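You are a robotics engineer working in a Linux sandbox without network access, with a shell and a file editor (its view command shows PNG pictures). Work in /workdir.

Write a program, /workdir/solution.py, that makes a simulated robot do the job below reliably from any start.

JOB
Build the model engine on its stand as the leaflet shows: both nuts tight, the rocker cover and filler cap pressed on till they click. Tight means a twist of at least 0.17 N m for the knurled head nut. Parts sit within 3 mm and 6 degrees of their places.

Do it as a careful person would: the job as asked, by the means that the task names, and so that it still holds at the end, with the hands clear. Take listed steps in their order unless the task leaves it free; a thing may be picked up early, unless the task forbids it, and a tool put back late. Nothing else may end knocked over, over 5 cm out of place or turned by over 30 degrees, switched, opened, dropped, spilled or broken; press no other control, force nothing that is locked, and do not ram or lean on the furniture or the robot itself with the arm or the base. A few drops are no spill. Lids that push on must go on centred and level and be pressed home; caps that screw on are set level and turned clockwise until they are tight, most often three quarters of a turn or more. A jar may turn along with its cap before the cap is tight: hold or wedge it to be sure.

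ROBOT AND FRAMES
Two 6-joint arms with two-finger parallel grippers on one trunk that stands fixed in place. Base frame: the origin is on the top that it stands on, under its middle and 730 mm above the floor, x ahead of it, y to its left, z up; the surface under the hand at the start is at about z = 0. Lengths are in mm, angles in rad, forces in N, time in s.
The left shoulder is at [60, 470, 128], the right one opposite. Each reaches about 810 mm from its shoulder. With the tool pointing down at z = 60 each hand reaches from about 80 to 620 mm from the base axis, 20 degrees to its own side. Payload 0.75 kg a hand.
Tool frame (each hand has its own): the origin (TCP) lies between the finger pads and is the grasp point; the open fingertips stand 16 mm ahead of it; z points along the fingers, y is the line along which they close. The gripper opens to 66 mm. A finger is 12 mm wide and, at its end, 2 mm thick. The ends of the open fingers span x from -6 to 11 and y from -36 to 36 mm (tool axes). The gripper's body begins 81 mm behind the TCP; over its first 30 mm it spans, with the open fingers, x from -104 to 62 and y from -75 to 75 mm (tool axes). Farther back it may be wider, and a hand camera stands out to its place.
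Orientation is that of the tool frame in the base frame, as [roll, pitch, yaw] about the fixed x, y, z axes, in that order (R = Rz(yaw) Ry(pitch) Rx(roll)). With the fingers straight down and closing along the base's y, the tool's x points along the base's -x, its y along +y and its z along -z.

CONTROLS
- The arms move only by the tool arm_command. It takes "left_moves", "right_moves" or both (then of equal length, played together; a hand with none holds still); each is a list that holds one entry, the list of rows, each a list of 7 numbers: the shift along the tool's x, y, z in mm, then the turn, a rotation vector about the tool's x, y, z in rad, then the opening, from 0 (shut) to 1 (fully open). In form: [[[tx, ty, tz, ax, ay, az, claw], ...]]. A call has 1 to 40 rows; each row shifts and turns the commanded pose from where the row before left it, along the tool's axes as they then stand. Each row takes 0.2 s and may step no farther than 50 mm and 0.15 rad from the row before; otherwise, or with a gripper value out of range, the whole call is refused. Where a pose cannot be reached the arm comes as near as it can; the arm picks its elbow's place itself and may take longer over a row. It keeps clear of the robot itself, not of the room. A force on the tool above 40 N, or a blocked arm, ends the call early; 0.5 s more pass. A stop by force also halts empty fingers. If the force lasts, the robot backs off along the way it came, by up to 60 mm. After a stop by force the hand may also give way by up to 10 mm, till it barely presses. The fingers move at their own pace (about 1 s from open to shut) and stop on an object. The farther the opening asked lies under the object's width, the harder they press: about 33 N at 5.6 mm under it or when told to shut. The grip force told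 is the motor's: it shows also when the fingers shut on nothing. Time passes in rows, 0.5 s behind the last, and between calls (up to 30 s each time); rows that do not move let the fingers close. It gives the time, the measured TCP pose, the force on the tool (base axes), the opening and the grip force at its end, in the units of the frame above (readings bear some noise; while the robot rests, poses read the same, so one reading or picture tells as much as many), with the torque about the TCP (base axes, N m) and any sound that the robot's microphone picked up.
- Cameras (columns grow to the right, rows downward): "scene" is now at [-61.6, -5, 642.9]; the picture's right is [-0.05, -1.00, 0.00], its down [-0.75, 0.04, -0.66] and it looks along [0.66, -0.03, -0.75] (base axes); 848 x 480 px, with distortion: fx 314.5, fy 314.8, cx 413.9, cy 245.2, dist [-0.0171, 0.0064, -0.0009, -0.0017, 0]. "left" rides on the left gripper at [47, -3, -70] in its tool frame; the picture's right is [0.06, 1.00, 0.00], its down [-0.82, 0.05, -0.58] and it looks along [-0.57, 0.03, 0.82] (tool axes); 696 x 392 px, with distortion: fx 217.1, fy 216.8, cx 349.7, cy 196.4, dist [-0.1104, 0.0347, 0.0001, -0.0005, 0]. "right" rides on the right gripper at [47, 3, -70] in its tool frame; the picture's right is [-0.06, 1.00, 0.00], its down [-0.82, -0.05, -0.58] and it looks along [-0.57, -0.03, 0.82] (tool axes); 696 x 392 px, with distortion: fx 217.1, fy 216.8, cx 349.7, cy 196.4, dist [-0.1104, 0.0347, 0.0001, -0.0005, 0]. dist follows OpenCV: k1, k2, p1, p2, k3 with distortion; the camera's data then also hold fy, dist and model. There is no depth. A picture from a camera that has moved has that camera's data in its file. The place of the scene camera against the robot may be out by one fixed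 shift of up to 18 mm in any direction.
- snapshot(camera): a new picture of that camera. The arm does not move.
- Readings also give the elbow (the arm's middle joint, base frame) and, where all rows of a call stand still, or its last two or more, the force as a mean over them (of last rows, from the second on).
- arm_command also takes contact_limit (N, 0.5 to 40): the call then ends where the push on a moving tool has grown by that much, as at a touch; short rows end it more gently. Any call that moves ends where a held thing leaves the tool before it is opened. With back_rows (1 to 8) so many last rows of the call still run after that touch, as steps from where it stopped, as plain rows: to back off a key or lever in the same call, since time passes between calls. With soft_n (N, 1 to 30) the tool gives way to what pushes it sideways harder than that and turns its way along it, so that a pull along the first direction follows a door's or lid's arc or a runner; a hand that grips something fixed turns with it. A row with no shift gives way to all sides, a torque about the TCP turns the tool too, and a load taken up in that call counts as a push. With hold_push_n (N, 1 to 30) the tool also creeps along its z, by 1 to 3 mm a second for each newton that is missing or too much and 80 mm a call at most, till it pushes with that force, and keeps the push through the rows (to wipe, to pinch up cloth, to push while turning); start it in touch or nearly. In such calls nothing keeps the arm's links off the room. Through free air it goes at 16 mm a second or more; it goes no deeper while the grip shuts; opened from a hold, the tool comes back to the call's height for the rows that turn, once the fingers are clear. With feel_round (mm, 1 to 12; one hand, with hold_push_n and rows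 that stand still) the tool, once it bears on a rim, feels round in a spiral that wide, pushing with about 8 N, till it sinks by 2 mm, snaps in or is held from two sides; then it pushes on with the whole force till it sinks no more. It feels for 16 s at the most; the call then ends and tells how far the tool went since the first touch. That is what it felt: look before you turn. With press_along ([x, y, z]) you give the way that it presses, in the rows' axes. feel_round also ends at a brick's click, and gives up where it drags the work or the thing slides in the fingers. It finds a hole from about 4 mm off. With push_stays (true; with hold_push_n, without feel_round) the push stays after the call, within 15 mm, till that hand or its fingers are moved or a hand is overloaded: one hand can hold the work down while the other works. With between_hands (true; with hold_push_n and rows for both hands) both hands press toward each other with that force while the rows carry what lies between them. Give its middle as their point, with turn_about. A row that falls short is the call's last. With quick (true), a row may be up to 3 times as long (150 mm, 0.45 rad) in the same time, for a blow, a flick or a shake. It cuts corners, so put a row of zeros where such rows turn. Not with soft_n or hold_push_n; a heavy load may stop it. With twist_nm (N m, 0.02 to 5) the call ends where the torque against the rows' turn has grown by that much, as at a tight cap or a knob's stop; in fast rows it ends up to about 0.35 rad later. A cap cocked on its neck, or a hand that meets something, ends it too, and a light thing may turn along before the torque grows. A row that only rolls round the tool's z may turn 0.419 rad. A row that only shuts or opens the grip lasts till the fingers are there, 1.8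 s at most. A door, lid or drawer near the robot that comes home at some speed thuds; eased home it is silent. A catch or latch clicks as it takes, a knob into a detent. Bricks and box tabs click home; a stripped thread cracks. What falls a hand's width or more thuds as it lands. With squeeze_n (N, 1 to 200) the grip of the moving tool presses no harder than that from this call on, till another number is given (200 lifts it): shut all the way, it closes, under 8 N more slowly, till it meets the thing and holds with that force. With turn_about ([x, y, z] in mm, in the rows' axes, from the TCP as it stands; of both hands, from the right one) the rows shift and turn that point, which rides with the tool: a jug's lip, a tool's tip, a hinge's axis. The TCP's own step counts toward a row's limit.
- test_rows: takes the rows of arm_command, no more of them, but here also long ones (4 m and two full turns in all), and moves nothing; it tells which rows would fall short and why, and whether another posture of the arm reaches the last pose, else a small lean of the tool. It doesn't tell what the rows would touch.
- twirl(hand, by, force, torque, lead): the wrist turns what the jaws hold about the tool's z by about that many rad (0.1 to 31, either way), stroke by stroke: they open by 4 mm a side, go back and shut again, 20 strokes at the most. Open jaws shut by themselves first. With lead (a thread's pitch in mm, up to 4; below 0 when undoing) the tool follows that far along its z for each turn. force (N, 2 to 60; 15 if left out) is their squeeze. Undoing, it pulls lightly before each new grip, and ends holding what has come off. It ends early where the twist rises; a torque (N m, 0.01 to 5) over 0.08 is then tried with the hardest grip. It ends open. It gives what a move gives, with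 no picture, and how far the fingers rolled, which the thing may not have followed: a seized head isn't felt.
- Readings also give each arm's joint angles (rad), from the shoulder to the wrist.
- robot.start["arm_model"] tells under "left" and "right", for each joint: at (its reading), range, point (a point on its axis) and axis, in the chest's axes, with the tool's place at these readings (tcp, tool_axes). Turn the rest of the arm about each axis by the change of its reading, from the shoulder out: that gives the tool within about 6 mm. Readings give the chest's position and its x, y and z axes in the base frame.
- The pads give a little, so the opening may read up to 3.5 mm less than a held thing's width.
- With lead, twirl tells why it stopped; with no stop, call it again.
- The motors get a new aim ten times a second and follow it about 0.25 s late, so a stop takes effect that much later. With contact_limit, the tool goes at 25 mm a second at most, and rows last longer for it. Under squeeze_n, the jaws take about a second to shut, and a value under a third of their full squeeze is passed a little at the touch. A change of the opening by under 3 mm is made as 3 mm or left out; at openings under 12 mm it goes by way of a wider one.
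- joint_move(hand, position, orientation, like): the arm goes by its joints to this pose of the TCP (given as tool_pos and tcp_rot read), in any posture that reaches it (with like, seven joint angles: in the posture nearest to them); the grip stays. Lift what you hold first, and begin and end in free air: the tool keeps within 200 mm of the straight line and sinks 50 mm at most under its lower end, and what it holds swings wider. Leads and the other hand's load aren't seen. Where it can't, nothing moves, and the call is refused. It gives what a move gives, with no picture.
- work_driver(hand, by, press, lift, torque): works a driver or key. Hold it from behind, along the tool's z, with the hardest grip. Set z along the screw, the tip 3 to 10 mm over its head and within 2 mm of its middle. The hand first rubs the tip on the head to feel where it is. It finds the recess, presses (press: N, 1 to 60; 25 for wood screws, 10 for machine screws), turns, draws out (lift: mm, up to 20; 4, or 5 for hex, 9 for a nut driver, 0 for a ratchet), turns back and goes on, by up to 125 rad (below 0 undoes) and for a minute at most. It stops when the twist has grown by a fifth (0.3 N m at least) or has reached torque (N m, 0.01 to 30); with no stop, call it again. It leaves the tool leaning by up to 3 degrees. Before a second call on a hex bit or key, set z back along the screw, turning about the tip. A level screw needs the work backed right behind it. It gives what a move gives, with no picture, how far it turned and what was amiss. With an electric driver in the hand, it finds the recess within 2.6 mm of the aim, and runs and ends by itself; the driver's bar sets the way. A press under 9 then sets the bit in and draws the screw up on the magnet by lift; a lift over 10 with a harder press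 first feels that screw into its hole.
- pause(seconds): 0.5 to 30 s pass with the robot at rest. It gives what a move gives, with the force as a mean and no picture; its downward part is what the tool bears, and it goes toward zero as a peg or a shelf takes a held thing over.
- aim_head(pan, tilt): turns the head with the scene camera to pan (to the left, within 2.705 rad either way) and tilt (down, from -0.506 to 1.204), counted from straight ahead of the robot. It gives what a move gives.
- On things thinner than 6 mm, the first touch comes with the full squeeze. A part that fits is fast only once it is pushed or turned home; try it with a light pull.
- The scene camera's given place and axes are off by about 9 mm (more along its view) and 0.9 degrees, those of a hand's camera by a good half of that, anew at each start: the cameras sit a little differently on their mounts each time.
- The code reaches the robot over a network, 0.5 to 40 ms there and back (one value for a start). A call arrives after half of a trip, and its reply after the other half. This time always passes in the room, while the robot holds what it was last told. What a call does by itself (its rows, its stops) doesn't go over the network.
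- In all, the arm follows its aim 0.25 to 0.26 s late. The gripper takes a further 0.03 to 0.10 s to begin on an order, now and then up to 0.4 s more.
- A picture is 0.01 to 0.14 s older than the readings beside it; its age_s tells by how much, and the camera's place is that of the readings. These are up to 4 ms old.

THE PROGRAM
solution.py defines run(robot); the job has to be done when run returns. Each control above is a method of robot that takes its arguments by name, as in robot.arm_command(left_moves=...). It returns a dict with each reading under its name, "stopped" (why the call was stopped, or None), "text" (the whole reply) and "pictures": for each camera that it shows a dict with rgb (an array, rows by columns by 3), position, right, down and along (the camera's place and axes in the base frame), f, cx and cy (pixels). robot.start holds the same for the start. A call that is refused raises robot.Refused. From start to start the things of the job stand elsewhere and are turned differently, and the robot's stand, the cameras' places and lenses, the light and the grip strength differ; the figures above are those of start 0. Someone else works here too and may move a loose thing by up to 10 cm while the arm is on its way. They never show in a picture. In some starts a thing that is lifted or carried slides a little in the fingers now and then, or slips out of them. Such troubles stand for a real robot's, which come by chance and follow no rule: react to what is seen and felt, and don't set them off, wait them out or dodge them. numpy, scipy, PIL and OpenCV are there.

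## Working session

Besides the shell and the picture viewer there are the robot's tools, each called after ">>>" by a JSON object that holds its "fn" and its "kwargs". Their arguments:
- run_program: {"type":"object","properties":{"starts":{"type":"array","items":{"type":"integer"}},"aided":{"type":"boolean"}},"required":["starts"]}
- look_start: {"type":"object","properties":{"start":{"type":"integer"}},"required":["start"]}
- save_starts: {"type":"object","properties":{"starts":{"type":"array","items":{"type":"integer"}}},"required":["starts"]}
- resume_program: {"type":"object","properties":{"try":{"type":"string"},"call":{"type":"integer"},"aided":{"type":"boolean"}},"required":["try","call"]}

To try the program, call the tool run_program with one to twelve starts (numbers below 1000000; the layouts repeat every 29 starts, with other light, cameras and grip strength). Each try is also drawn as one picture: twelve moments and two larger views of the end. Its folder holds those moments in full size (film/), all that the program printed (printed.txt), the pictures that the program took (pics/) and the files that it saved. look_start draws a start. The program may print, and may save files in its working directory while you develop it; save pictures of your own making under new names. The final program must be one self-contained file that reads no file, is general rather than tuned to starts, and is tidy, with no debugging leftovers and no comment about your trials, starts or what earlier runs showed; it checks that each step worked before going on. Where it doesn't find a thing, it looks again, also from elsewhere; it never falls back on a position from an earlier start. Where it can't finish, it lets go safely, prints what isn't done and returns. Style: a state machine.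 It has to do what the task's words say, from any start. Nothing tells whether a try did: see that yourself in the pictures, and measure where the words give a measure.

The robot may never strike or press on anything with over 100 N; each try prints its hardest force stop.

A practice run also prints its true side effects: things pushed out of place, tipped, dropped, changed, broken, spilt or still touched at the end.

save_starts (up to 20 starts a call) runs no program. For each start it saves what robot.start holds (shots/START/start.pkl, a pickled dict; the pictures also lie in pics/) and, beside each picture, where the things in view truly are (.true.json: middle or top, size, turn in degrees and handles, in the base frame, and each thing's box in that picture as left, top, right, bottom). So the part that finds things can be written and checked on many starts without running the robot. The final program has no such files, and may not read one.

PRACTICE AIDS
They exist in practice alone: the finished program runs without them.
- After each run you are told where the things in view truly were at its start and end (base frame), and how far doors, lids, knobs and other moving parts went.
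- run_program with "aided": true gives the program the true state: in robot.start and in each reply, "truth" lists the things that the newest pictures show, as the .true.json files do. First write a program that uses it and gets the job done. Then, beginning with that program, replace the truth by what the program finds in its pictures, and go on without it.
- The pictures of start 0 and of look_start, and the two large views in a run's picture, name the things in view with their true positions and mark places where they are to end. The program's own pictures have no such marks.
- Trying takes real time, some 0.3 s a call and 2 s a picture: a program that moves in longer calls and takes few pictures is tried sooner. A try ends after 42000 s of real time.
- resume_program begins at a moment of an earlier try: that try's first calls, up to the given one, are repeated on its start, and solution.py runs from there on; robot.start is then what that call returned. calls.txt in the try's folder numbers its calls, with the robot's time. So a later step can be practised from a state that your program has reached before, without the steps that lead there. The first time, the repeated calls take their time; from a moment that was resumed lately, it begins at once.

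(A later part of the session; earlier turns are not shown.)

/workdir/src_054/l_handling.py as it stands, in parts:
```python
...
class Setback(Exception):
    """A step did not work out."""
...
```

```bash
cd /workdir && cat src/i_finding.py
```

```text
from h_world import *
# ----------------------------------------------------------------------------
# Finding the board and the parts without knowing where they are
# ----------------------------------------------------------------------------

BOARD_GRID = lattice(np.arange(-150, 151, 10), np.arange(-370, 371, 10), [BOARD_TOP])
CELL = 2.0
CELLS = lattice(np.arange(-280, 261, CELL), np.arange(-490, 491, CELL), [14]).reshape(-1, 491, 3)
LEVEL, LYING, LOOSE = spread((20, 20, 0.4), (0.2, 0.2, 8)), spread((1.5, 20, 20), (12, 2, 0.1)), spread((20, 20, 3), 8)


def find_board(view):
    """The board is the grey rectangle that has the green table all round it."""
    picture, board = view.picture, view.world.board
    into = inverse(view.camera.world)
    xs, ys = np.arange(60, 680, 4), np.arange(-600, 560, 4)
    colour = sample(picture.rgb, picture.project(apply(into, lattice(xs, ys, [BOARD_TOP]))).reshape(len(xs), -1, 2))
    green = colour @ np.float32([-0.5, 1, -0.5]) / (colour.sum(2) + 20)
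    green = np.clip(green, *np.percentile(green, (25, 75)))
    best = []
    for turn in np.arange(-12, 13) * DEG:
        cells = apply(spin(-turn), lattice(np.arange(-220, 221, 4), np.arange(-420, 421, 4), [0]))
        outside = (np.abs(cells[:, :2]) - BOARD_HALF).max(1).reshape(111, -1)
        pattern = np.sign(outside) * (np.abs(outside) < 22)
        pattern -= np.abs(pattern) * pattern.sum() / np.abs(pattern).sum()
        _, score, _, (j, i) = cv2.minMaxLoc(cv2.matchTemplate(green.astype('f4'), pattern.astype('f4'), cv2.TM_CCORR))
        best.append((score, turn, xs[i] + 220, ys[j] + 420))
    _, turn, x, y = max(best)
    board.put(GROUND, pose((x, y, 0)) @ spin(turn), spread((14, 14, 0.1), (0.01, 0.01, 1.5)))
    board.found = view.track(board)
    return board.found


def find_leaflet(view):
    """The leaflet stands somewhere behind the board."""
    leaflet = view.world.leaflet

    def put_at(aside):
        leaflet.put(view.world.board, pose((178, aside, 0)), spread((14, 22, 1), (0.1, 1, 2)))
        return view.match(leaflet).share

    put_at(max(range(-200, 201, 50), key=put_at))
    view.track(leaflet)


def enter(view, part, seen, sigma):
    """Puts a part into the belief at the pose where a picture shows it."""
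    belief = view.world.belief
    part.put(GROUND, seen, sigma)
    part.mounted = False
    relative, slope = part.seen_from(view.camera)
    fit = view.fits[part] = Fit(view.picture, part.shape, relative, slope @ belief.cover @ slope.T, relative,
                                view.others(part), (4, 3, 2, 1.5))
    part.found = bool(fit.share > 0.3)
    if part.found:
        belief.update(slope, fit.weight, fit.pull)
    return part.found


@dataclass
class Sighting:
    merit: float
    kind: Kind
    world: np.ndarray
    sigma: np.ndarray
    odds: float
    span: float = 0.0   # how many pixels of edge it explains

    @property
    def middle(self):
        return apply(self.world, self.kind.height / 2 * Z)

    def rests_like(self, other):
        return self.kind is other.kind and self.world[:3, 2] @ other.world[:3, 2] >= 0.85


class Finder:
    """Explains the sharp edges in a picture that belong to nothing known as missing parts."""

    def __init__(self, view):
        self.view, self.world, self.picture, self.eye = view, view.world, view.picture, view.camera.world
        world, picture, board = self.world, self.picture, self.world.board.world
        self.into, self.others = inverse(self.eye), view.others(None)
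        grid = apply(self.into @ board, BOARD_GRID)
        grid = grid[picture.shows(grid)]
        if len(grid) > 300:
            world.whites[view.camera] = np.median(sample(picture.rgb, picture.project(grid)[None])[0], 0) + 1
        self.white = world.whites.get(view.camera, np.full(3, 100.0))
        self.scale = picture.focal[0] / (1.15 * self.eye[2, 3])
        self.known = picture.blocked.copy()
        pieces = [apply(board, corners) for corners in FIXTURES.pieces()] + ROBOT.pieces()
        pieces += [apply(board, lattice((x - 3, x + 3), (y - 3, y + 3), (0, BOARD_TOP)))
                   for x, y in BOARD_HALF * lattice((-1, 1), (-1, 1))]
        for corners in pieces:
            picture.paint(self.known, apply(self.into, corners), round(2.4 + 2 * self.scale))
        for part in world.present():
            self.explain(part)
        self.cells = apply(board, CELLS)
        seen = apply(self.into, self.cells)
        behind = inverse(world.leaflet.world)
        self.pixels = picture.project(seen)
        self.shown = picture.shows(seen) & (length(seen) < 1.7 * self.eye[2, 3] + 20)
        self.shown[self.shown] = ~LEAFLET.shape.hides(apply(behind, self.cells[self.shown]),
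                                                      apply(behind, self.eye[:3, 3]), 2 + 3 / self.scale)

    def explain(self, part):
        for corners in part.shape.pieces():
            self.picture.paint(self.known, apply(self.into @ part.world, corners), round(2.4 + 3 * self.scale))

    def bare(self):
        """The cells of the table that this picture shows."""
        return self.shown & (sample(self.known, self.pixels, cv2.INTER_NEAREST) == 0)

    def spots(self, size):
        """Places round which unexplained edges run in all directions, the clearest first."""
        gx, gy = self.picture.slope(1)
        xx, xy, yy = ((a * b).sum(2) for a, b in ((gx, gx), (gx, gy), (gy, gy)))
        sharp = np.sqrt(xx + yy) + 1e-6
        weight = np.clip(sharp - max(0.15, 3 * np.median(sharp)), 0, 1) / sharp ** 2 * (self.known == 0)
        xx, xy, yy = (cv2.GaussianBlur(sample(weight * t, self.pixels) * self.bare(), (0, 0), 0.45 * size / CELL)
                      for t in (xx, xy, yy))
        odd, spots = (xx + yy - np.hypot(xx - yy, 2 * xy)) * np.sqrt(self.scale), []
        peaks = odd * (odd == cv2.dilate(odd, np.ones((7, 7))))
        while len(spots) < 40 and peaks.max() > 0.06:
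            column, row = cv2.minMaxLoc(peaks)[3]
            spots.append((float(peaks.max()), self.cells[row, column]))
            cv2.circle(peaks, (column, row), round(size / CELL), 0, -1)
        return spots

    def on_level(self, pixel, height):
        """Where the ray through a pixel meets a level plane."""
        ray = self.eye[:3, :3] @ self.picture.rays(pixel)[0]
        return self.eye[:3, 3] + ray * (height - self.eye[2, 3]) / min(ray[2], -0.01)

    def attitudes(self, kind, place):
        """The ways in which a part may rest near a place: axes, how firmly they are known, and how likely."""
        headings = [0] if kind.ways == ROUND else np.arange(0, 360 / kind.ways, 7.5) * DEG
        ways = [(rot(heading * Z), LEVEL, 1.0) for heading in headings]
        out, beyond = self.world.edge_near(place)
        if kind.ways == ROUND:
            for heading in np.arange(0, 360, 20) * DEG:
                toppled = np.cos(heading) > 0.7 and beyond > 0
                ways += [(rot((bearing(out) + heading) * Z) @ rot(90 * DEG * Y), LYING, 0.98 if toppled else 0.88)]
            ways += [(rot(np.pi * Y), LEVEL, 0.9)]
        if abs(beyond) < kind.size + 8 and kind.height < 20 and kind.name != 'gasket':
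            tilts = (12, 26, 40, 54) if kind.ways == ROUND else (8, 18)
            ways += [(rot(tilt * DEG * cross(Z, out)) @ rot((bearing(out) + heading) * Z), LOOSE, 0.93)
                     for tilt in tilts for heading in headings]
        return ways

    def rested(self, kind, axes, pixel):
        """The pose with these axes that rests on the board or the table, with its middle at a pixel."""
        bulk = (kind.shape.corners - kind.height / 2 * Z) @ axes.T
        height, slanted = BOARD_TOP / 2 - bulk[:, 2].min(), 0.03 < abs(axes[2, 2]) < 0.998
        for _ in range(2):
            under = self.world.floor_at(self.on_level(pixel, height) + bulk * (1 if slanted else 0.5))
            height = (under - bulk[:, 2]).max() + {'gasket': RISERS, 'stand': FEET}.get(kind.name, 0)
        return pose(self.on_level(pixel, height), axes) @ pose(-kind.height / 2 * Z)

    def tint_match(self, kind, relative):
        """How well the colours at a pose are those of a kind, from 0 to 1."""
        paints = kind.shape_at(self.eye @ relative).paints
        points = apply(relative, paints[:, :3])
        shown = ((unit(points) * (paints[:, 3:6] @ relative[:3, :3].T)).sum(1) < -0.25) & self.picture.shows(points)
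        if not shown.any():
            return 0.7
        colour = sample(self.picture.rgb, self.picture.project(points[shown])[None])[0] / self.white + 0.01
        chroma, tint = colour / colour.sum(1)[:, None] - 1 / 3, paints[shown, 6:]
        alike = np.exp(-(length(unit(chroma) - unit(tint)) / 0.5) ** 2)
        alike *= np.clip(length(chroma) / (0.35 * length(tint) + 1e-9), 0, 1)
        alike = np.where(tint.any(1), alike, np.exp(-(length(chroma) / 0.08) ** 2))
        return np.maximum(alike, 0.7 * ((colour * self.white).min(1) > 200)).mean()

    def rib_match(self, kind, ribs, relative):
        """Tells the ends of a lying part apart: 1 where the shade changes more at its ribs than at the other end."""
        if ribs is None:
            return 1.0
        facing = 6.5 * apply(spin(bearing(inverse(relative)[:3, 3])), ring(18)[np.arange(-2, 3)])
        low, high = (sample(self.picture.rgb, self.picture.project(apply(relative, facing + zs[:, None, None] * Z)))
                     for zs in np.r_[ribs, kind.height - ribs] + [[-0.8], [0.8]])
        here, there = np.abs(high - low).reshape(2, -1).mean(1) + 2
        return min(1.0, here / (1.6 * there))

    def judge(self, guess, turning=10):
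        """Draws a guessed sighting onto the picture, turning it by about so many degrees at most, and rates it."""
        kind, start = guess.kind, self.into @ guess.world
        shape = kind.shape_at(guess.world)
        doubt = np.diag(np.minimum(np.hypot(guess.sigma, spread(2, 0.7)), spread(5, turning)) ** 2)
        fit = Fit(self.picture, shape, start, doubt, start, self.others, (4, 3, 3, 2, 1.5))
        if not fit.share:
            return replace(guess, merit=0.0, span=0.0)
        whole = fit.count / fit.outline.facing
        looks = self.tint_match(kind, fit.relative) * self.rib_match(kind, shape.ribs, fit.relative)
        turn = rotvec(start[:3, :3].T @ fit.relative[:3, :3]) * (guess.sigma[3:] > 3 * DEG)
        middle = self.picture.project(apply(fit.relative, kind.height / 2 * Z))
        gaps = np.minimum(length(np.diff(fit.outline.pixels, axis=0)), 2.5 * fit.outline.scale[1:])
        return replace(guess, merit=fit.share * guess.odds * np.sqrt(looks * whole), span=gaps @ fit.hits[1:],
                       world=self.rested(kind, guess.world[:3, :3] @ rot(turn), middle))

    def sight(self, kinds, place):
        """The best explanations of what shows at a place."""
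        trials, sightings = [], []
        pixel = self.picture.project(apply(self.into, place))
        scale = self.picture.focal[0] / length(place - self.eye[:3, 3])
        for kind in kinds:
            radius = (0.8 * max(kind.size, kind.height / 2) + 8) * scale
            step = max(2.0, 2 * scale, radius / 14)
            shifts = lattice(*[np.arange(-radius, radius + 1, step)] * 2)
            shifts = shifts[length(shifts) <= 1.05 * radius]
            for axes, sigma, odds in self.attitudes(kind, place):
                outline = Outline(self.picture, kind.shape_at(axes), self.into @ self.rested(kind, axes, pixel), ())
                if len(outline.points) >= 30:
                    pick = np.unique(np.linspace(0, len(outline.points) - 1, 50).astype(int))
                    scores = outline.scores(outline.pixels[pick] + shifts[:, None], pick, round(step / 2))
                    guess = self.rested(kind, axes, pixel + shifts[scores.argmax()])
                    tint = 0.2 + 0.8 * np.sqrt(self.tint_match(kind, self.into @ guess))
                    trials.append(Sighting(scores.max() * odds * tint, kind, guess, sigma, odds))
        trials = best_first(trials)
        for kind in kinds:
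            sightings += [self.judge(trial) for trial in [trial for trial in trials if trial.kind is kind][:6]
                          if trial.merit > max(0.6 * trials[0].merit, 0.15)]
        return sightings

    def sight_near(self, kinds, place):
        """The best explanations first, sought once more round the best one where that lies off the place."""
        sightings = self.sight(kinds, place)
        if sightings and length(((middle := ranked(sightings)[0].middle) - place)[:2]) > 7:
            sightings += self.sight(kinds, middle)
        return ranked(sightings)


def best_first(sightings):
    return sorted(sightings, key=lambda sighting: -sighting.merit)


def ranked(sightings):
    """The best first, where those that explain less of the picture than others count for less."""
    most = max([sighting.span for sighting in sightings], default=0) + 1e-6
    return best_first(replace(sighting, merit=sighting.merit * np.sqrt(sighting.span / most)) for sighting in sightings)


def distinct(sightings):
    """Leaves out those that say the same as an earlier one."""
    return [sighting for i, sighting in enumerate(sightings) if not any(
        sighting.rests_like(other) and length(sighting.middle - other.middle) < 2 for other in sightings[:i])]
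```

```bash
cd /workdir/runs/054_start420/pics && python3 - <<'E'
import cv2,numpy as np,glob
print([f for f in sorted(glob.glob('5[3-6]*.png'))])
fs=['543_right','566_right','585_right','568_right']
im=[cv2.imread(f+'.png') for f in fs]
cv2.imwrite('a.png',np.vstack([np.hstack(im[:2]),np.hstack(im[2:])]))
E
sed -n 490,525p ../calls.txt | tr '\n' ';'
```

```text
['531_right.png', '533_right.png', '534_scene.png', '536_right.png', '537_scene.png', '539_right.png', '541_right.png', '543_right.png', '550_right.png', '552_right.png', '555_left.png', '560_scene.png', '561_scene.png', '563_left.png', '566_right.png', '568_right.png']
490 504.4 s snapshot;491 505.5 s arm_command;492 505.5 s snapshot;493 506.9 s arm_command;494 506.9 s snapshot;495 508.3 s arm_command;496 509.2 s arm_command;497 510.6 s arm_command;498 510.6 s snapshot;499 512.3 s arm_command;500 512.4 s snapshot;501 512.4 s snapshot;502 515.2 s arm_command;503 515.3 s snapshot;504 515.3 s snapshot;505 516.8 s arm_command;506 516.8 s snapshot;507 518.4 s arm_command;508 518.4 s snapshot;509 520.6 s arm_command;510 520.6 s snapshot;511 523.1 s arm_command;512 524.6 s pause;513 524.6 s test_rows;514 525.4 s joint_move;515 526.7 s arm_command;516 528.6 s arm_command;517 528.6 s snapshot;518 534.2 s arm_command;519 534.2 s snapshot;520 537.6 s arm_command;521 541.0 s arm_command;522 541.0 s snapshot;523 542.6 s arm_command;524 546.0 s arm_command;525 547.0 s aim_head;
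```

View /workdir/runs/054_start420/pics/a.png

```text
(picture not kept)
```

```bash
cd /workdir && cat dev/brief.sh; ls -d runs/0[3-5]* | sed 's/_start.*//' | sort | uniq -c | tr '\n' ' '; echo; for d in runs/0[3-5]*; do n=$(grep -c "^Setback.*left the tool" $d/printed.txt 2>/dev/null); if [ "$n" != "0" ] && [ -n "$n" ]; then echo $d $n; fi; done
```

```text
#!/bin/bash
# brief.sh RUN : one line per part
python3 - "$1" <<'P'
import sys,re
L=open(f'/workdir/runs/{sys.argv[1]}/log.txt').read().split('\n');out=[];cur='';ns=0
def flush():
    global cur
    if cur: out.append(cur)
    cur=''
for l in L:
    l=re.sub(r' +',' ',l).replace('[ ','[')
    m=re.match(r'== \[(\d+)\] t=(\d+) real=\d+ (\w+) ?(.*?)( me .*)?$',l)
    if m:
        n,t,s,k=m.group(1,2,3,4)
        if s=='PICK': flush();cur=f'[{n}] {k.strip()[-7:]}'
        elif s in('SEARCH','RECOVER','DRAG','SET_DOWN','FINISH','REVIEW'): cur+=f' {s}[{n},t{t}]'
        elif s=='SCREW': cur+='.'
        continue
    if l.startswith(' move'): m=re.search(r'(left|right) cost (\S+) mounts (\w+) lean (\[.*?\])',l);cur+=f' {m[1][0]}{m[2]} {m[4].replace(" ","")} '
    elif l.startswith(' align'): cur+='a'
    elif l.startswith(' thread'): cur+=' t'+'/'.join(l.split()[1:3])
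    elif l.startswith(' rim'): cur+=' RIM'+l.split()[1]+' '
    elif l.startswith(' end'): cur+=l.replace(' 0. ]',']').replace(' -0. ]',']')
    elif l.startswith(' share'): cur+=' |'+l[7:]
    elif l.startswith(' seated'):
        v=[abs(float(x)) for x in l[l.index('[')+1:-1].split()]
        if max(v)>1.5 and not cur.endswith(l[l.index('['):]): cur+=l[l.index('['):]
    elif 'nut miss' in l: cur+=','
    elif l.startswith(' tighten'): cur+=' T'+''.join(l.split()[-4:])
    elif l.startswith(' inspect'): cur+='i'
    elif l.startswith(' ADOPT'): cur+='+'
    elif l.startswith('Setback'): cur+=' !!'+l[9:70]
    elif 'heard' in l: cur+=' '+re.search(r"'heard': '(.*?)'",l)[1].upper()
    elif 'stopped in' in l: cur+=' STOP'+l.split()[0]+l.split(':')[1][:22]
    elif l.startswith(('END','Traceback','Given','STOPPED','The eng')) or 'Error' in l: flush();out.append(l)
flush();print('\n'.join(out))
P
      2 runs/030       4 runs/032       2 runs/033       2 runs/034       2 runs/035       2 runs/036       2 runs/037       2 runs/038       4 runs/039       8 runs/040      12 runs/041      12 runs/042      12 runs/043       1 runs/044       1 runs/045       1 runs/046       1 runs/047       1 runs/048       1 runs/049      12 runs/050      12 runs/051       2 runs/052      12 runs/053      12 runs/054 
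runs/043_start206 1
runs/043_start210 1
runs/054_start417 1
runs/054_start420 3
```

```bash
cd /workdir && cat src/l_handling.py
```

```text
from k_scout import *
# ----------------------------------------------------------------------------
# Handling one part
# ----------------------------------------------------------------------------

SLID = spread((3.5, 0.4, 3), (1.5, 8, 1.5))
HARDEST = 33.0  # N: more than any push fit takes
TIGHT, TIGHT_ENOUGH = 0.25, 0.21  # N m: the 0.17 that are asked for, with margins for the reading


class Setback(Exception):
    """A step did not work out."""


class Handling:
    OFFSETS = lattice(*[np.arange(-4, 4.1, 0.25)] * 2, [0])

    def __init__(self, world, move, seat):
        self.world, self.move, self.arm, self.part, self.kind = world, move, move.arm, move.part, move.part.kind
        self.host, self.spot = world.named(self.kind.host or 'stand'), pose(seat)
        self.idle_twists = [0.07]

    @property
    def seat(self):
        return self.host.world @ self.spot

    def jolted(self, by=0.7):
        """The stand is light, and any touch may have moved it."""
        self.world.stand.loosen(spread((by, by, 0.05), (0.05, 0.05, 0.4)))

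    def rise(self, by):
        here = self.arm.tool.world
        self.arm.go(lifted(self.arm, here, here[2, 3] + by), 12, 1)

    def grip_pose(self):
        tool = self.kind.most_like(self.part.world, self.move.start) @ self.move.grasp.tool
        tips = apply(tool, np.vstack([hand_points(self.kind.width), hand_points(opening_for(self.kind))]))
        margin = 0 if self.move.grasp.shallow else 1.5
        return pose(max((self.world.floor_at(tips) + margin - tips[:, 2]).max(), 0) * Z) @ tool

    def reach(self):
        """Brings the open hand over the part, and tells whether it still lies there."""
        arm, part = self.arm, self.part
        park(self.world, arm)
        arm.opening, planned = opening_for(self.kind), self.grip_pose()
        clear = max(self.kind.height - self.kind.lowest, 18)
        fly(self.world, arm, lifted(arm, pose((clear + 35) * Z) @ planned))
        leeway = ROLLED if self.kind.ways == ROUND else SHIFTED
        seen = self.world.look(arm, (part, leeway)).shows(part)
        if length((self.grip_pose() - planned)[:3, 3]) > 15:
            return False
        arm.go(lifted(arm, pose((clear + (8 if seen else 20)) * Z) @ self.grip_pose()), still=1)
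        part.found = self.world.look(arm, (part, leeway)).shows(part)
        return part.found and length((self.grip_pose() - planned)[:3, 3]) < 15

    def take(self):
        arm, part, kind = self.arm, self.part, self.kind
        arm.go(pose(8 * Z) @ self.grip_pose(), 10, 1)
        self.world.look(arm, (part, ROLLED / 2))
        goal = self.grip_pose()
        arm.go(goal, 4)
        miss = (arm.tool.world - goal)[:3, 3]
        for _ in range(4):
            if length(miss[:2]) > 1.8 or abs(miss[2]) > 2:
                miss = arm.settle(goal)
        if self.move.grasp.shallow:
            arm.push(pose(-2 * Z) @ goal)
        ideal = inverse(goal) @ part.world
        print('      take', (arm.tool.world - goal)[:3, 3], arm.force)  # DEBUG
        arm.jaws(0, kind.squeeze)
        if not -4.5 < arm.width - kind.width < 2.5:
            arm.jaws(opening_for(kind))
            self.rise(40)
            part.found = False
            raise Setback(f'the fingers did not close on the {kind.name}')
        part.hand_to(arm.tool)
        arm.heard = ''
        part.loosen(spread((0.7, 1.5, 0.5), (1, 1, 1.5)), part.pivot)
        part.oversize.loosen(0.5)
        part.pin(arm.tool, ideal, spread((50, 0.2, 50), (1, 90, 0.4)), part.pivot)
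        self.world.look(arm, (part, 0.7 * SLID))
        if kind is not STAND:
            self.rise(35)
            self.watch()

    def watch(self, *others):
        """Sees whether the part is still in the hand, and how it sits there."""
        if self.arm.width < self.kind.width - 7:
            raise Setback(f'the {self.kind.name} slipped out of the fingers')
        self.part.loosen(spread((0.2, 0.03, 0.2), (0.1, 0.5, 0.05)), self.part.pivot)
        return self.world.look(self.arm, (self.part, SLID), *others)

    def sink(self, point, height, target, most=0, stride=12):
        """Takes a point of the tool down till a height has fallen to a target, and pushes harder where held back."""
        arm, down, force = self.arm, -self.seat[:3, 2], 0
        creep = arm.CREEP * unit((arm.tool.world[:3, 3] - arm.linkage.shoulder) * (1, 1, 0))
        axes = arm.tool.world[:3, :3]
        while height() > target and force <= max(most, 2.5) and arm.force[2] < HARDEST and not self.clicked:
            if force and self.skidded:
                break
            before = height()
            step = np.clip(before - target + 2, 3, min(stride, 6) if force else stride)
            goal = pose(apply(arm.tool.world, point) + step * down - creep - axes @ point, axes)
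            arm.push(goal, force * down, point)
            print(f'      sink {step:.1f} F{force} -> {height():.1f}', self.miss()[0], arm.force, round(length(rotvec(axes.T @ arm.tool.world[:3, :3])) / DEG, 1))  # DEBUG
            if before - height() < 0.35 * step:
                force += 2.5 if force < 5 else 5
            else:
                axes, force = arm.tool.world[:3, :3], force * (force >= 5)
        return height()

    def lower(self, target, most=0, stride=12):
        return self.sink(self.part.local[:3, 3], self.height, target, most, stride)

    @property
    def clicked(self):
        """Whether the part has snapped home, and has not popped out since."""
        return self.kind.clicks and self.arm.heard.rfind('snap') > self.arm.heard.rfind('pop')

    @property
    def skidded(self):
        """Whether a small part is sliding off the rim of its seat, where a harder push would tip it in the fingers."""
        return (self.part.held and self.move.mounts and not self.kind.spans_studs
                and self.height() > self.kind.depth - 2.5 and length(self.miss()[0]) > 2.4)

    def release(self, parent, opening):
        self.part.hand_to(parent)
        self.arm.jaws(opening)

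    def holding_at(self, place):
        """The tool's pose that holds the part at a place, as it now sits in the fingers."""
        return leaned(self.arm, place @ inverse(self.part.local), self.part.local[:3, 3])

    def set_down(self):
        arm, part, move = self.arm, self.part, self.move
        goal = self.kind.most_like(move.goal, move.goal @ move.grasp.tool @ part.local)
        fly(self.world, arm, self.holding_at(pose(22 * Z) @ goal))
        self.watch()
        arm.go(self.holding_at(pose(5 * Z) @ goal), 6)
        self.sink(NIL, lambda: part.world[2, 3] - goal[2, 3], -1, stride=4)
        self.release(GROUND, opening_for(self.kind))
        lying, axis = tilt_of(goal) > 45 * DEG, part.world[:3, 2]
        settled = pose(NIL, rot(swing(axis, unit(axis * (1, 1, 0)) if lying else Z))) @ part.world
        settled[:3, 3] = *part.world[:2, 3], goal[2, 3] if lying else min(goal[2, 3], BOARD_TOP)
        part.put(GROUND, settled, spread(0.4, 0.3))
        part.loosen(NUDGED, part.pivot)
        self.rise(45)
        part.found = self.world.look(arm, (part, 2 * ROLLED)).shows(part)

    def turn_back(self):
        """Changes the move, so that the part goes back to where it was taken from."""
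        self.move = replace(self.move, goal=self.move.start, mounts=False)

    def drag(self):
        """Slides the stand along the board, as it is too heavy to lift."""
        arm, stand, force = self.arm, self.part, 3
        goal = self.move.goal @ inverse(stand.local)
        heading = unit((goal - arm.tool.world)[:3, 3] * (1, 1, 0))
        while (left := (goal - arm.tool.world)[:3, 3] @ heading) > 9 and force <= 15:
            arm.push(blend(arm.tool.world, goal, min(20 / left, 1)), force * heading, TIP * Z)
            print(f'      drag F{force} {left:.0f}', (goal - arm.tool.world)[:3, 3], arm.force)  # DEBUG
            force += 1.5 * ((goal - arm.tool.world)[:3, 3] @ heading > left - 4)
        self.release(GROUND, WIDEST)
        stand.loosen(spread((4, 4, 1), (0.7, 0.7, 2)))
        self.rise(60)
        stand.found = self.world.look(arm, (stand, SHIFTED)).shows(stand)

    def height(self):
        return (inverse(self.seat) @ self.part.world)[2, 3]

    def over_seat(self, height):
        planned = self.move.goal @ self.move.grasp.tool @ self.part.local
        return self.holding_at(self.kind.most_like(self.seat, planned) @ pose(height * Z))

    def miss(self):
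        """How far the part's underside is off to the side of its seat, and by how much it is turned."""
        ideal = self.kind.most_like(self.seat, self.part.world) @ pose(self.height() * Z)
        return (self.part.world - ideal)[:3, 3], rotvec(self.part.world[:3, :3] @ ideal[:3, :3].T)[2]

    def watch_seat(self):
        return self.watch((self.world.stand, NUDGED), (self.host, None))

    def sees_seat(self):
        return any(map(self.watch_seat().shows, (self.world.stand, self.host)))

    def carry(self):
        """Brings the part over its seat, and finds that with the hand's camera."""
        arm, world, depth = self.arm, self.world, self.kind.depth
        if not (view := world.look(None)).shows(world.stand):
            view.track(world.stand, SHIFTED, 0.55)
        fly(world, arm, self.over_seat(depth + 30))
        if not self.sees_seat():
            if not any(world.look(eye, (world.stand, SHIFTED)).shows(world.stand) for eye in (None, arm)):
                raise Setback('the stand is not where it was')
            fly(world, arm, self.over_seat(depth + 30))
            self.watch_seat()
        if self.kind.spans_studs:
            for side in (-55, 55):
                arm.go(lifted(arm, pose(side * self.seat[:3, 1]) @ self.over_seat(depth + 22)), still=1)
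                self.watch_seat()
            arm.go(self.over_seat(depth + 22))
        arm.go(self.over_seat(depth + 12), 10, 1)
        self.watch_seat()
        self.watch_from_afar()

    def watch_from_afar(self):
        """The scene camera sees from the side how a large part hangs in the fingers."""
        if self.kind.ways != ROUND and self.host is self.world.stand:
            self.world.look(None, (self.part, SLID))

    def align(self, offset):
        """Holds the part just over its seat, so far off to the side."""
        for attempt in range(6):
            self.arm.come_down(pose(offset) @ self.over_seat(self.kind.depth + 5))
            self.watch_seat()
            aside, twist = self.miss()
            print('   align', offset, aside, round(twist / DEG, 1), round(self.height() - self.kind.depth, 1))  # DEBUG
            if length(aside - offset) + 0.7 * self.kind.size * abs(twist) < 0.8 + 0.15 * attempt:
                return
        if length(aside - offset) > 4:
            self.arm.aim_known = False
            raise Setback(f'the {self.kind.name} could not be held over its seat')

    def learn_from_rim(self):
        """A part that has met the rim of its seat shows at what height it truly is."""
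        self.watch_seat()
        print('   rim', round(self.height() - self.kind.depth, 1), self.miss()[0], end='')  # DEBUG
        if -2 < self.height() - self.kind.depth < 5:
            self.part.oversize.loosen()
            relative = pose((self.kind.depth - self.height()) * Z) @ inverse(self.host.world) @ self.part.world
            self.part.pin(self.host, relative, spread((50, 50, 0.5), 90))
        print(' ->', round(self.height() - self.kind.depth, 1), self.miss()[0], round(100 * self.part.oversize.share, 1))  # DEBUG

    def thread(self, force):
        """Works the part down over the tips of the studs, and tells whether it is past their shoulders."""
        kind, past = self.kind, self.kind.depth - STUD_TIP - 5
        self.lower(kind.depth - 4.5, force, 5)
        self.watch_seat()
        for _ in range(9):
            print('   thread', round(self.height() - past - 5, 1), round(self.askew(), 1), self.miss()[0])  # DEBUG
            if not (kind.rest + 3 if kind.rest else past) < self.upper_end() < kind.depth - 3:
                break
            if self.askew() > 2.5:
                self.level()
            self.arm.wiggle(-4.5 * self.seat[:3, 2] - np.clip(self.miss()[0], -1.2, 1.2), self.part.local[:3, 3])
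            self.watch_seat()
        return self.upper_end() < past

    def slide_in(self, force):
        """Lets the part down onto its seat and presses it home, and tells whether it went all the way."""
        kind, play = self.kind, 12 if self.kind.spans_studs else max(4.5, self.kind.height / 8)
        if kind.spans_studs:
            started = self.thread(force)
        else:
            started = self.lower(kind.depth - 4, force) <= kind.depth - (2.5 if kind.clicks else 4) or self.clicked
        if kind.name == 'gasket' or not started:
            return started and length(self.miss()[0]) < 6
        if kind.rest:
            self.lower(kind.rest + 1.5, kind.force + 5)
        elif length(self.miss()[0]) < play + 0.5 and (kind.clicks or 1.5 < self.lower(-3, 5) < 12):
            self.lower(-3, 40 if kind.clicks else 15 if kind.spans_studs else 25, 5)
        self.jolted(max(length(self.miss()[0]) / 2, 0.7))
        self.watch_seat()
        print('   end', round(self.height(), 1), self.miss()[0], round(self.askew(), 1))  # DEBUG
        if kind.clicks:
            return self.clicked
        return self.height() < kind.rest + 4 and length(self.miss()[0]) < play and self.askew() < 6

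    def askew(self):
        """By how much the part's one end is higher than its middle."""
        return self.kind.size * abs((inverse(self.seat) @ self.part.world)[2, 0])

    def upper_end(self):
        return self.height() + self.askew()

    def level(self):
        """A part that is held back at one end tips in the fingers, and would jam on the studs."""
        self.arm.push(pose(self.miss()[0] / 2) @ self.over_seat(self.upper_end() + 1))

    def back_out(self):
        if self.kind.spans_studs:
            self.level()
        self.rise(self.kind.depth + 10 - self.height())

    def get_clear(self):
        if self.move.mounts and length(self.miss()[0]) < 12 and self.height() < self.kind.depth + 5:
            self.back_out()
        self.rise(15)

    def leave_on_seat(self):
        kind, gasket = self.kind, self.world.named('gasket')
        self.release(self.host, kind.width + 8)
        self.part.seat_at(self.spot, spread((0.4, 0.4, 0.2 + kind.rest / 3), 0.4))
        if kind.name == 'head':
            gasket.seat_at(pose(gasket.kind.seats[0]), spread(0.4, 0.4))

    def insert(self):
        """Tries the likeliest untried place for the seat, allowing for how the hand drifted on its last ways down."""
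        chance, drift = (1 + (length(self.OFFSETS) / 1.2) ** 2) ** -2, NIL
        for attempt in range(4 if self.kind.clicks else 7 if self.kind.ways == ROUND else 10):
            self.align(self.OFFSETS[chance.argmax()] - drift)
            aside = self.miss()[0]
            if self.slide_in(min(5 * (attempt + (not self.kind.clicks)), self.kind.force)):
                return self.leave_on_seat()
            self.jolted()
            self.learn_from_rim()
            drift = (drift + np.clip(self.miss()[0] - aside, -3, 3) * (self.height() > self.kind.depth - 3)) / 2
            chance *= 1 - 0.85 * np.exp(-(length(self.OFFSETS - aside - drift) / 1.1) ** 2)
            self.back_out()
            self.watch_from_afar()
            if not self.sees_seat():
                self.carry()
        raise Setback(f'the {self.kind.name} would not go onto its seat')

    def in_place(self):
        """A gasket may still hang on the studs, as the head takes it down."""
        off = twist_of(inverse(self.spot) @ self.kind.most_like(self.part.local, self.spot))
        print('   seated', self.part.found, off * (1, 1, 1, 57, 57, 57))  # DEBUG
        if self.kind.name == 'gasket':
            return length(off[:2]) < 3 and off[2] < self.kind.depth - 8
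        return length(off[:3]) < 4 and length(off[3:]) < 7 * DEG

    def look_at_seat(self):
        """Looks for the part on its seat, from other sides too where it is not seen in place."""
        world, part = self.world, self.part
        sought = (part, spread((2, 2, 4), 4)) if self.kind.ways == ROUND else (part, spread((10, 5, 4), 4), 0.56)
        focus, eyes, seen = ((world.stand, NUDGED), sought), [], False
        self.rise(45)
        self.jolted()
        view = world.look(self.arm, *focus)
        while view:
            print('   share', round(view.fits[part].share, 2))  # DEBUG
            seen |= view.shows(part)
            eyes.append(view.camera.world[:3, 3])
            if (seen and self.in_place()) or len(eyes) == 3:
                break
            view = visit(world, apply(part.world, part.kind.height * Z), *focus, lowest=60, unlike=eyes, subject=part)
        return seen

    def write_off(self):
        """Takes a part that has left the fingers as loose, unless it is on its seat and needs no pressing home."""
        part, kind = self.part, self.kind
        over_seat = self.move.mounts and length(self.miss()[0]) < 5
        if over_seat:
            part.hand_to(self.host)
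            part.seat_at(self.spot, spread((0.7, 0.7, 1 + kind.rest / 2), 1))
        part.found = over_seat and self.look_at_seat()
        part.mounted = part.found and length(self.miss()[0]) < 3 and (kind.name == 'piston' or not kind.force)
        if not part.mounted:
            part.hand_to(GROUND)

    def push_piston(self):
        """Pushes the piston down its bore with one fingertip, and tells whether it is down."""
        world, kind, bore = self.world, self.kind, self.spot[0, 3]
        self.rise(45)
        arm, axes, tip = piston_push(world, self.host.world @ pose((bore, 0, self.host.kind.height)))
        if not arm:
            raise Setback('no finger can reach into the bore')
        self.arm, arm.opening, self.spot = arm, WIDEST, pose((bore, 0, BORES[bore]))

        def over(height):
            return pose(apply(self.host.world, (bore, 0, self.host.kind.height + height)) - axes @ tip, axes)

        park(world, arm)
        fly(world, arm, lifted(arm, over(kind.rest + 30)))
        world.look(arm, (world.stand, NUDGED), (self.host, None))
        for _ in range(4):
            arm.come_down(goal := over(kind.rest + 3))
            if length((arm.tool.world - goal)[:2, 3]) < 1.3:
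                break
        self.jolted()
        self.part.seat_at(self.spot, spread((0.4, 0.4, 1.5), 0.4))
        return self.sink(tip, lambda: apply(inverse(self.seat) @ arm.tool.world, tip)[2] - kind.height, 1.2, 20) < 3

    def round_nut(self, higher=0):
        heading = bearing((inverse(self.seat) @ self.arm.tool.world)[:3, 1]) - np.pi / 2
        return leaned(self.arm, pose(higher * Z) @ over_nut(self.seat, heading), TIP * Z)

    def face_nut(self):
        """Brings the hand that reaches it best upright over the nut."""
        self.rise(25)
        self.arm = min(self.world.arms, key=lambda arm: turning_strain(arm, self.seat) - 0.3 * (arm is self.arm))
        self.arm.opening = opening_for(self.kind)
        park(self.world, self.arm)
        fly(self.world, self.arm, lifted(self.arm, pose(25 * Z) @ over_nut(self.seat, outward(self.arm, self.seat))))

    def clear_roll(self, first):
        """The first angle of the last joint at which the open fingers pass beside the valve gear."""
        closing = bearing((inverse(self.seat) @ self.arm.tool.world)[:3, 1]) + self.arm.motors[5]
        return next(roll for roll in first + np.arange(0, np.pi, 0.05) if abs(np.sin(closing - roll)) > 0.75)

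    def take_nut(self, first, squeeze):
        """Turns the open hand back well above the valve gear, lowers it round the nut and closes it."""
        arm = self.arm
        for higher in (14, 18, 22):
            arm.go(self.round_nut(higher), 6)
            if free := (arm.tool.world - self.round_nut())[2, 3] > 8:
                break
        arm.opening = opening_for(self.kind)
        if not free or arm.roll(self.clear_roll(first)):
            raise Setback('the hand did not come free of the nut')
        self.jolted()
        self.part.loosen(spread((0, 0, 0.6), 0))
        self.world.look(arm, (self.world.stand, NUDGED), (self.part, None))
        for attempt in range(8):
            miss = arm.settle(self.round_nut())
            print('      nut miss', miss, self.part.local[:3, 3], arm.force[2])  # DEBUG
            if length(miss[:2]) < 1.3 + 0.2 * attempt and -3.5 < miss[2] < 1.7 + 0.12 * attempt:
                break
        else:
            raise Setback('the fingers did not get round the nut')
        arm.jaws(0, squeeze)
        if arm.width < self.kind.width - 6:
            raise Setback('the fingers did not close on the nut')

    def stroke(self, slowly):
        """Runs the nut down by most of a turn in a light grip, and tells whether it met resistance."""
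        self.take_nut(-2.8, 8)
        stopped = self.arm.roll(2.8, 0.17 if slowly else 0.41, twist_nm=0.07)
        print('   stroke', round(self.arm.motors[5], 2), self.arm.moment[2], self.arm.width, (inverse(self.seat) @ self.arm.tool.world)[:3, 3])  # DEBUG
        if not stopped:
            self.idle_twists.append(self.arm.moment[2])
        self.arm.jaws(self.kind.width + 8)
        return bool(stopped) or self.idle_twists[-1] > np.median(self.idle_twists) + 0.08

    def tighten(self):
        """Turns the nut in small steps in the hardest grip, and tells whether it got tight."""
        self.take_nut(-2.4, 200)
        arm, twists, last = self.arm, [0.0], self.arm.aim[5] + 2.5
        arm.push(arm.tool.world, -8 * self.seat[:3, 2], TIP * Z)
        while arm.aim[5] < last and np.mean(twists[-2:]) < TIGHT and arm.width > self.kind.width - 6:
            if arm.roll(arm.aim[5] + np.clip(TIGHT - twists[-1], 0.04, 0.2 if twists[1:] else 0.1)):
                break
            twists.append(float(arm.moment[2] - np.median(self.idle_twists)))
            if twists[-1] > TIGHT / 2:
                last = min(last, arm.aim[5] + 0.9)
        print('   tighten', np.round(twists, 2).tolist())  # DEBUG
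        arm.jaws(self.kind.width + 8)
        return np.mean(sorted(twists)[-2:]) >= TIGHT_ENOUGH
```

```bash
cd /workdir && for d in runs/03[0-9]* runs/04[0-2]* runs/05[01]*; do [ -f $d/log.txt ] && dev/brief.sh $(basename $d) | grep -E "held thing|slipped out" | sed "s|^|$(basename $d) |" | awk '{n=gsub(/the held thing/,"&"); m=gsub(/slipped out/,"&"); print substr($0,1,45), "held:",n,"slipped:",m}'; done
```

```text
030_start113 [120] adiator r0.5 [1,1]  STOP[1 held: 2 slipped: 0
033_start112 [307] gasket l1.5 [10,10] aaaaaa held: 2 slipped: 0
033_start113 [30] block l2.1 [20,20]  STOP[40 held: 2 slipped: 0
033_start113 [275] gasket l1.7 [20,20] aaaaaa held: 2 slipped: 0
036_start127 [543] gasket l2.2 [30,30]  STOP[ held: 2 slipped: 0
040_start119 [405] gasket l1.7 [20,20]  STOP[ held: 2 slipped: 0
040_start140 [779] nut r0.7 [0,0] aa end 7.1  held: 1 slipped: 0
041_start127 [146] block l3.0 [30,30]  STOP[1 held: 2 slipped: 0
041_start127 [615] nut r1.2 [10,10] aa RIM1.5 held: 1 slipped: 0
041_start127 [978] cleaner r1.0 [10,10]  THUD held: 1 slipped: 0
041_start143 [748] head r0.9 [0,0]  STOP[761] held: 2 slipped: 0
041_start149 [93]  filter l1.9 [20,20]  STOP[ held: 2 slipped: 0
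041_start149 [212] piston r0.7 [1,0]  STOP[22 held: 2 slipped: 0
042_start152 [772] gasket l1.9 [20,20]  STOP[ held: 2 slipped: 0
042_start165 [961] gasket l1.7 [10,10] aaaa t held: 2 slipped: 0
050_start231 [918] gasket l1.2 [10,10]  THUD  held: 1 slipped: 0
050_start263 [762] nut r0.8 [0,2] aaa end 6.7 held: 1 slipped: 0
051_start301 [656] nut r1.2 [0,0] a end 8.0 [ held: 1 slipped: 0
051_start318 [426] head r0.6 [0,0]  STOP[437] held: 2 slipped: 0
051_start318 [445] head r0.6 [0,0]  THUD !!st held: 1 slipped: 0
051_start318 [465] head r0.6 [0,0]  STOP[482] held: 2 slipped: 0
```

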